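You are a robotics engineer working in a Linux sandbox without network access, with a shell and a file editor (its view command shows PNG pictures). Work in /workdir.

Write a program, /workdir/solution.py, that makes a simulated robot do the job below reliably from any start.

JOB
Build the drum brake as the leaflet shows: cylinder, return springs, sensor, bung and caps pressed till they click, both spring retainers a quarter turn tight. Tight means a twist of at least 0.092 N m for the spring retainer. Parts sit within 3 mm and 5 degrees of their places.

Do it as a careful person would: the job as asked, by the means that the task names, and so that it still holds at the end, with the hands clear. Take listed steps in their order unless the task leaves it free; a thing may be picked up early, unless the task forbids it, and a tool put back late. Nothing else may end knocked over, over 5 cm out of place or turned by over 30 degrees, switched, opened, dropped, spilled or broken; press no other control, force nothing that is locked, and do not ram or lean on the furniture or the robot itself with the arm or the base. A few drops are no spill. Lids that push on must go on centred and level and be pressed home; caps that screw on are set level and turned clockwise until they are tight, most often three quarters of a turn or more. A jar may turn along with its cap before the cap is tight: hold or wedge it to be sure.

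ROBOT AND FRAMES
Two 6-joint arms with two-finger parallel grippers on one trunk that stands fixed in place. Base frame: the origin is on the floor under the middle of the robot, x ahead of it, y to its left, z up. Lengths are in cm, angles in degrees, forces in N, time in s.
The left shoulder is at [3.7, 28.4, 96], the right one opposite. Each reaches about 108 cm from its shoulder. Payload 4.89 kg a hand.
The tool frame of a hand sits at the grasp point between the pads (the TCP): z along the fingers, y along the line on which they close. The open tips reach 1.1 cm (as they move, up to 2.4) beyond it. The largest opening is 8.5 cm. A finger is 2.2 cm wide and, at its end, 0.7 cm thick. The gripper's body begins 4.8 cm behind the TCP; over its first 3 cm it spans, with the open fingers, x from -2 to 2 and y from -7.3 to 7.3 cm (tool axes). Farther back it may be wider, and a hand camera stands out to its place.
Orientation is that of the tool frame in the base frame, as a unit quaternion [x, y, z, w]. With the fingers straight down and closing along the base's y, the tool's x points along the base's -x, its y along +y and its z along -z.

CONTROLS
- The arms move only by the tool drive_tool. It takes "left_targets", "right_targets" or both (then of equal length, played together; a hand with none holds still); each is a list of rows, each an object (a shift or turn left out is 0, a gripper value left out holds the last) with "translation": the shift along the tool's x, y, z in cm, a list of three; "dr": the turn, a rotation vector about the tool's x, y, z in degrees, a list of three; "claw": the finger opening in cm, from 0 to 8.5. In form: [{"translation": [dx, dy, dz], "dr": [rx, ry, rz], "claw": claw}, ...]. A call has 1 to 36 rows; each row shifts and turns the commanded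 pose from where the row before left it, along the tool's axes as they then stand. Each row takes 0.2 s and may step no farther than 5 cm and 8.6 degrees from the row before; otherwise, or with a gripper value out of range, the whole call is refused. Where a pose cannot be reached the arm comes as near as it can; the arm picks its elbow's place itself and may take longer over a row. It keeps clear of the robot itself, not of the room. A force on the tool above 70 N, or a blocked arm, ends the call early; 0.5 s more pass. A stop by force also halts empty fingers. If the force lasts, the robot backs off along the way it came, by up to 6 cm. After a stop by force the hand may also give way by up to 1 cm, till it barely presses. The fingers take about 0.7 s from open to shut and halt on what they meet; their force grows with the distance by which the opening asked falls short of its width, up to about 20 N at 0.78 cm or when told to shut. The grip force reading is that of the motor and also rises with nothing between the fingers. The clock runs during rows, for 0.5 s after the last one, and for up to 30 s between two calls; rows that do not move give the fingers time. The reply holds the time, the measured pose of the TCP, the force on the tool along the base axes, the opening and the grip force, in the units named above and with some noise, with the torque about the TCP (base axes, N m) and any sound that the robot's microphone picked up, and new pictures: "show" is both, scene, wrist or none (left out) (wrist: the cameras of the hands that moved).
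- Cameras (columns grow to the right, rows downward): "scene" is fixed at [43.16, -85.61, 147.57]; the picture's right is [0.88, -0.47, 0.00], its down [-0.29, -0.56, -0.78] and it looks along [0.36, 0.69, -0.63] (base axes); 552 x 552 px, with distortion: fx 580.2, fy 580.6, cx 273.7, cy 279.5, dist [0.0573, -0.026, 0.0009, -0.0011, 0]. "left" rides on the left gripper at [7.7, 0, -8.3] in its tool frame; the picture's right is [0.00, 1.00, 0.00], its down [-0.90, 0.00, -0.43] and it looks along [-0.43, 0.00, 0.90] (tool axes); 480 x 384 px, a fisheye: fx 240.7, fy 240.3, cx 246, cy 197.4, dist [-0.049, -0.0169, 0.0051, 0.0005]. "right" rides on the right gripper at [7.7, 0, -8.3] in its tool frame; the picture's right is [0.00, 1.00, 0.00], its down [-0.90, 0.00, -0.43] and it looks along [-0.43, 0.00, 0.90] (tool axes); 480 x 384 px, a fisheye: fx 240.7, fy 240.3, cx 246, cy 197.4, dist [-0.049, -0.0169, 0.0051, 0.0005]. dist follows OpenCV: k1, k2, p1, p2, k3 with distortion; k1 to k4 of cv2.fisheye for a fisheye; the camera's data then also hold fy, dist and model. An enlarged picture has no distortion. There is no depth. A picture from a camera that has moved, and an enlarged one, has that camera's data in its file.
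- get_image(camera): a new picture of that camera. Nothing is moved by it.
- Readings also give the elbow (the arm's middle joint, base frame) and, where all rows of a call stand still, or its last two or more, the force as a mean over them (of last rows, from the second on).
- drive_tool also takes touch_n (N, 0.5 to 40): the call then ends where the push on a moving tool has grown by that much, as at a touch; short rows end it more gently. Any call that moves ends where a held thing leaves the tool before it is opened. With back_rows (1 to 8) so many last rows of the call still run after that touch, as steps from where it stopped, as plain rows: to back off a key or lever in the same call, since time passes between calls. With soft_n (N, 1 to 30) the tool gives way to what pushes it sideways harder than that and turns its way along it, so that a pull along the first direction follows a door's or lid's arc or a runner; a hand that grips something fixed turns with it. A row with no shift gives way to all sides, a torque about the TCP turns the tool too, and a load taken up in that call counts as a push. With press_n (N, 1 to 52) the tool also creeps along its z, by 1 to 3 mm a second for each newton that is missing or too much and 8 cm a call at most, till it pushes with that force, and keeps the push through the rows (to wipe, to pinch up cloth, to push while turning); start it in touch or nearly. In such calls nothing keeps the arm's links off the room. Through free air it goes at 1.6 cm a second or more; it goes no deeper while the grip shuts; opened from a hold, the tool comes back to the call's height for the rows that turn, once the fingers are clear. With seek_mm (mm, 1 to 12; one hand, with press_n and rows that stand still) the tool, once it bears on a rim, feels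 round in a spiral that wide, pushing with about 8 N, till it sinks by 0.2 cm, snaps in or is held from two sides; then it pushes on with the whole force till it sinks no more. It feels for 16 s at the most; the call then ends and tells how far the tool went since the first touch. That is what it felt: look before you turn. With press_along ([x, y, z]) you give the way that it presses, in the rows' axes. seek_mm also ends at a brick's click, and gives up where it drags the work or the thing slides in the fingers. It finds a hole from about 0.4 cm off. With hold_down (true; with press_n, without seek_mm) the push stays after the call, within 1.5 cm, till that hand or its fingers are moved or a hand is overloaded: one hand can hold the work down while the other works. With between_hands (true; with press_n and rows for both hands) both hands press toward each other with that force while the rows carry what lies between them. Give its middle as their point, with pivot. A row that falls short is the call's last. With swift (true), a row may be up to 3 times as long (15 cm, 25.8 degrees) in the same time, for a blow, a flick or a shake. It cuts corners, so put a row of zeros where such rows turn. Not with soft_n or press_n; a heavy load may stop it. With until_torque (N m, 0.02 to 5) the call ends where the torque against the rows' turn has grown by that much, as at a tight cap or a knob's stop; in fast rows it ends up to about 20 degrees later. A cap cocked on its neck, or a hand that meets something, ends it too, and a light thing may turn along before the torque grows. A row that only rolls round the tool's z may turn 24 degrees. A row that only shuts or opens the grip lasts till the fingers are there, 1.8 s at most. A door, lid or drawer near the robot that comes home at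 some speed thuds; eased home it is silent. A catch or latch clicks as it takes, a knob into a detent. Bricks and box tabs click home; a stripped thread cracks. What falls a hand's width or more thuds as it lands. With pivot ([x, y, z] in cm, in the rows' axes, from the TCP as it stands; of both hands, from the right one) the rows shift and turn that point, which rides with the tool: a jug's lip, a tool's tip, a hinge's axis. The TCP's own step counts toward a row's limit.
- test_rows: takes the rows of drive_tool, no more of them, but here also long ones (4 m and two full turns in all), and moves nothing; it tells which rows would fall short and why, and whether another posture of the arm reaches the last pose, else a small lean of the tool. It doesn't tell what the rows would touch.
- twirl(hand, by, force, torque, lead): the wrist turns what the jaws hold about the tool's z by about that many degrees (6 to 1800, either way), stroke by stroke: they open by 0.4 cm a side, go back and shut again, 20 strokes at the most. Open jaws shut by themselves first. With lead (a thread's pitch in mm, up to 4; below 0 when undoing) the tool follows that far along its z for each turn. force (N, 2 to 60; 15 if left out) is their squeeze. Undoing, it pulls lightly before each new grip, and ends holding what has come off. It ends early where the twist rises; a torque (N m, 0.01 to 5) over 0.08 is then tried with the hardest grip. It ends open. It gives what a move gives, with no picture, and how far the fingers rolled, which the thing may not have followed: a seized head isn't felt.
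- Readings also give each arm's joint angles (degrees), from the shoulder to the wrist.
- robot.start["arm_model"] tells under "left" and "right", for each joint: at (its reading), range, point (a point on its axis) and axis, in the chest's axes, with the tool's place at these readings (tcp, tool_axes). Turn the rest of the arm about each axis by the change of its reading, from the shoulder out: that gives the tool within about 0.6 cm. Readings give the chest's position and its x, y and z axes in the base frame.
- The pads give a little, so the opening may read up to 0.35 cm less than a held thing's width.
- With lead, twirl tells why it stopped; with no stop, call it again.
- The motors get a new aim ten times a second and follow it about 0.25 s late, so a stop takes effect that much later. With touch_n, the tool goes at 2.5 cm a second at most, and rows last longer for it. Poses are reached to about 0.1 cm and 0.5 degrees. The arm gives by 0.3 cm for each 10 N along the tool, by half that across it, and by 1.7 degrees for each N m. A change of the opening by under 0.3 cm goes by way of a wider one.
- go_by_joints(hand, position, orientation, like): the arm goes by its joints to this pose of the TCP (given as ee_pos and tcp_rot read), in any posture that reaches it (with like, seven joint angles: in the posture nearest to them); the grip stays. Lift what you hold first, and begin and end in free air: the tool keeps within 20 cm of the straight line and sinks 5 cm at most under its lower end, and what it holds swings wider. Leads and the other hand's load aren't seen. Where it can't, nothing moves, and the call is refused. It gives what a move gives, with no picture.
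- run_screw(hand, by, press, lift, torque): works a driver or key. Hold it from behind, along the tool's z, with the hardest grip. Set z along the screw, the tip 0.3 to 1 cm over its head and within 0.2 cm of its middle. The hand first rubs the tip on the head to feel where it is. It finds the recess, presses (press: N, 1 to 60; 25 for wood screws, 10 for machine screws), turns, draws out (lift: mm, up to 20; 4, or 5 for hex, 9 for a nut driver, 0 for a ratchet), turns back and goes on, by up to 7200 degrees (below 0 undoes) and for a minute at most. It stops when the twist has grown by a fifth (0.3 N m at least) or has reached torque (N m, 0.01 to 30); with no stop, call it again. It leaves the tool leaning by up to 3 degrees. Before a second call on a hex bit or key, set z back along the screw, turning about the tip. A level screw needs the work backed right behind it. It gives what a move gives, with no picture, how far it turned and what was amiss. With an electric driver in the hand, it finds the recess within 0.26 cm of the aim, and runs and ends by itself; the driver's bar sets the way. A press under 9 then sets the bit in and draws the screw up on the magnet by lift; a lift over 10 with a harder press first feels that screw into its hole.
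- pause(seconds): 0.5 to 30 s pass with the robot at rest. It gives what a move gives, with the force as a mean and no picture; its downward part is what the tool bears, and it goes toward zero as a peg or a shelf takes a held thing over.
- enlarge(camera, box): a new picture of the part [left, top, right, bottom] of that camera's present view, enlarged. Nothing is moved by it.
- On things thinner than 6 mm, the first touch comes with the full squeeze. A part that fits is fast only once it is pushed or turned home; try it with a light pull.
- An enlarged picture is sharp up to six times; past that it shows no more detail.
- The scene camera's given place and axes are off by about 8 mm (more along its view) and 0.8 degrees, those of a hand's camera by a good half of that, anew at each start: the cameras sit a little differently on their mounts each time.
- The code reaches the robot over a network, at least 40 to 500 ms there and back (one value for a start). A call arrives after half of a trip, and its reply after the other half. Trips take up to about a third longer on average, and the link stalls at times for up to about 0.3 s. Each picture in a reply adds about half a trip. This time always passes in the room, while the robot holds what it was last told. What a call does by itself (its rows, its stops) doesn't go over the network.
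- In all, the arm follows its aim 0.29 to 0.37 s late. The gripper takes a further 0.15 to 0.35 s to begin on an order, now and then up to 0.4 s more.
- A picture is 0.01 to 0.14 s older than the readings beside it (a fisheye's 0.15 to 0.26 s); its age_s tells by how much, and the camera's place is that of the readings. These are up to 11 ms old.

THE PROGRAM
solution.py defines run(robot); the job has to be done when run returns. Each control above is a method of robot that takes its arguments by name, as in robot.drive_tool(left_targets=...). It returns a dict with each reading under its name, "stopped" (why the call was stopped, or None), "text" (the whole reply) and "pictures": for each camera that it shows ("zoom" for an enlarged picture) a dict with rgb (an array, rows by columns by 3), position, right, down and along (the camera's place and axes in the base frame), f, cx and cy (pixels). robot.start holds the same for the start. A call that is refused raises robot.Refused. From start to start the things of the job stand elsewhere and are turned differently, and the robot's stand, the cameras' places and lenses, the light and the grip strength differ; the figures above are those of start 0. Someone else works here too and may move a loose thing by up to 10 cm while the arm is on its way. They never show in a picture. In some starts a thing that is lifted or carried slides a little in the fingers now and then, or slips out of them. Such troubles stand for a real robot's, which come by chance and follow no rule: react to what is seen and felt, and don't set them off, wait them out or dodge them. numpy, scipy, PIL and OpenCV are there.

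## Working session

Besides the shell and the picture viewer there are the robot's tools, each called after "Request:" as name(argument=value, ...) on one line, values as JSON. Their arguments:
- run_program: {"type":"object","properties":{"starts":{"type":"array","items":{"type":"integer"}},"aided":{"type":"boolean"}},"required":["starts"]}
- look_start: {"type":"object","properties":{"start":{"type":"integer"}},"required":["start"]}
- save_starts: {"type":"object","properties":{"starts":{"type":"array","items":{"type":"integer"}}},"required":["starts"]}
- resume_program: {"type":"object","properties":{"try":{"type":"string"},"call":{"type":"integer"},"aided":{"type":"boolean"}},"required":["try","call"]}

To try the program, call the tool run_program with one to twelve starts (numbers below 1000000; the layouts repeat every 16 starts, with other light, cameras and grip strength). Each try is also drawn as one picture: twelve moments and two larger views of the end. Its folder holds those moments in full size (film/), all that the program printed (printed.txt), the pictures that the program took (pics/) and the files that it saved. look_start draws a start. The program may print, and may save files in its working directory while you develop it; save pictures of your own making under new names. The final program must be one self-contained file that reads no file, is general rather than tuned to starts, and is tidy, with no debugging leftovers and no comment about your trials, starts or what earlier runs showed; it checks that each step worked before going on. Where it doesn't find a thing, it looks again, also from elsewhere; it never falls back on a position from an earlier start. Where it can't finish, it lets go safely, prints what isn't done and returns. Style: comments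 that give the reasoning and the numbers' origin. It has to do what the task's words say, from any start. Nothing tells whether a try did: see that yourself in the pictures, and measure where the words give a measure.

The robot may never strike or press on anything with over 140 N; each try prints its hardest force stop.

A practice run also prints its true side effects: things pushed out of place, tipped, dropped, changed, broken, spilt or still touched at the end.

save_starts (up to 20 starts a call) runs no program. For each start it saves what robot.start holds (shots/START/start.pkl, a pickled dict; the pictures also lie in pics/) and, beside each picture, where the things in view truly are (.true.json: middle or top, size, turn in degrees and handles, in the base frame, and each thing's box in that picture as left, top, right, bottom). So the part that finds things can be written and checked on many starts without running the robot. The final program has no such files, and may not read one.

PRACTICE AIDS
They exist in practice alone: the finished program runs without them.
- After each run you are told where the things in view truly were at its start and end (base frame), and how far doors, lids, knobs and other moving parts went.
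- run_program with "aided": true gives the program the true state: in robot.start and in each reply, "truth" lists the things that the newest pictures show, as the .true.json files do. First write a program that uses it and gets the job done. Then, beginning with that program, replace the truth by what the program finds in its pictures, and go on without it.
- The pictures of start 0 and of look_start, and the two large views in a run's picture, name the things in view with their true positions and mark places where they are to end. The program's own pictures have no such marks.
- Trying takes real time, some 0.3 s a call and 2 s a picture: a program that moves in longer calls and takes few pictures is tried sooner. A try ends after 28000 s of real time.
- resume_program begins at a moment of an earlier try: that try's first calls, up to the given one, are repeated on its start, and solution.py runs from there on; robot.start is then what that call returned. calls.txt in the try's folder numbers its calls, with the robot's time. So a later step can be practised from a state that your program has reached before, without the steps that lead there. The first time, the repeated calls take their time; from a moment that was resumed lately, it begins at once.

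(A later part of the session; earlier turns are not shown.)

View /workdir/pics/end058.png

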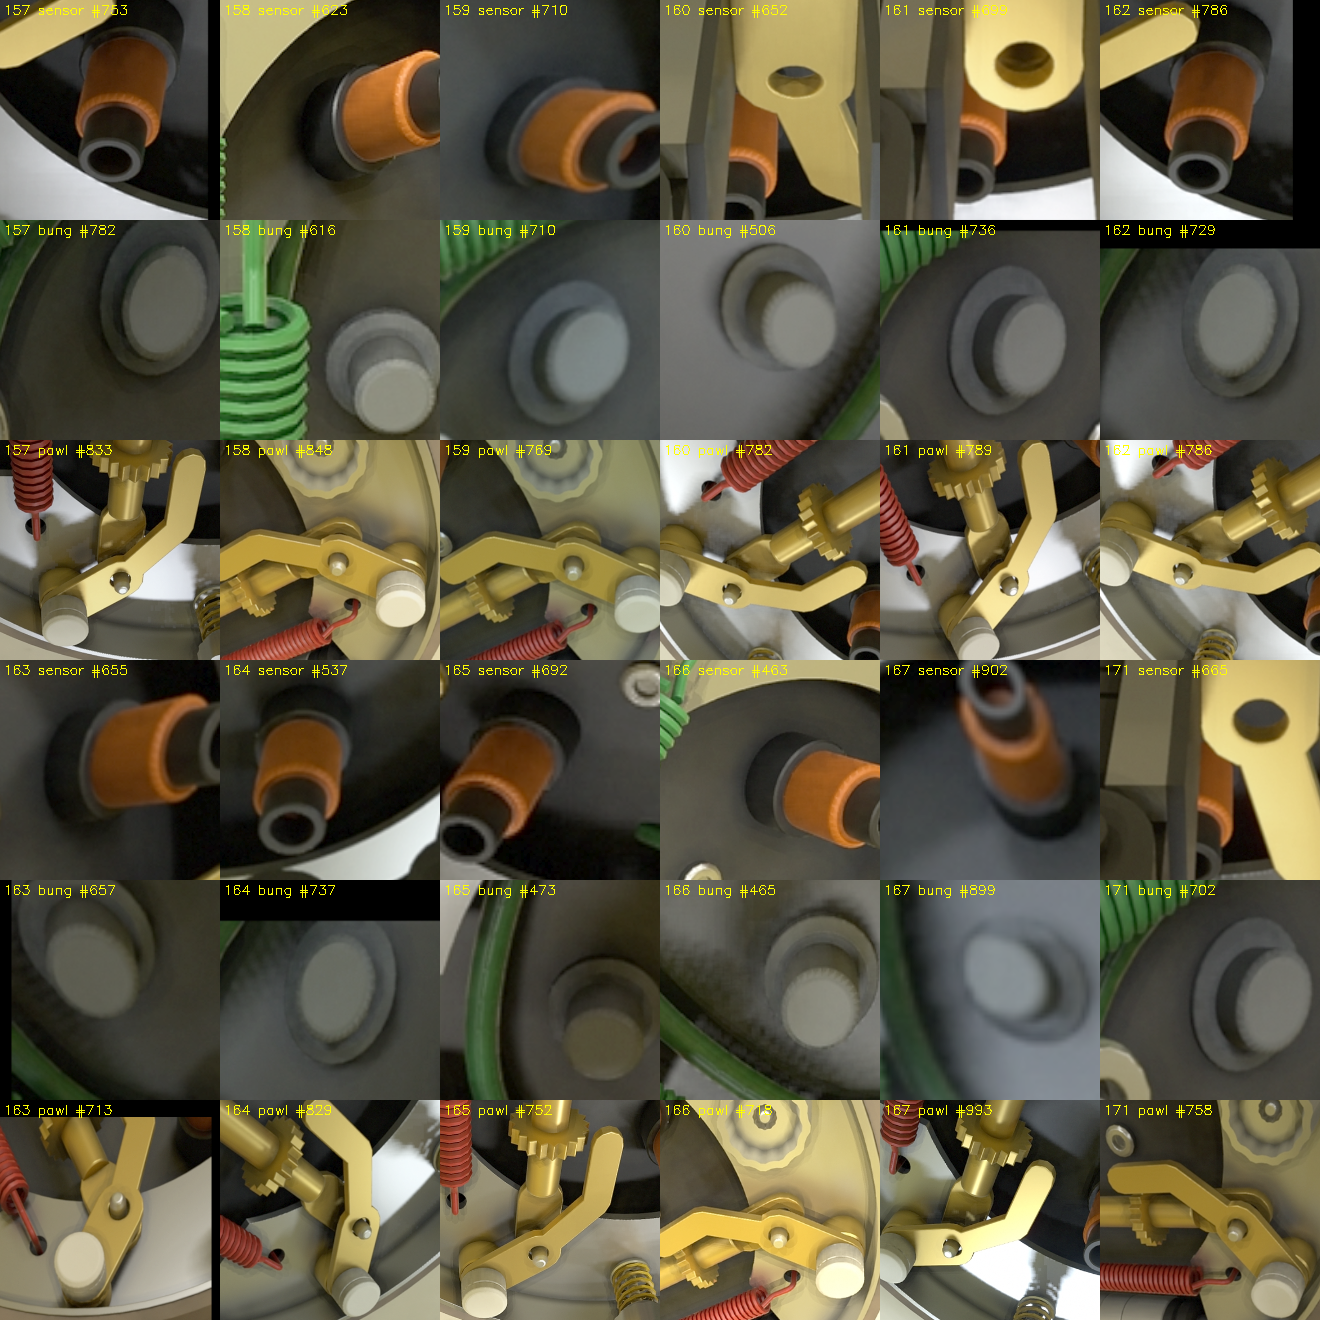

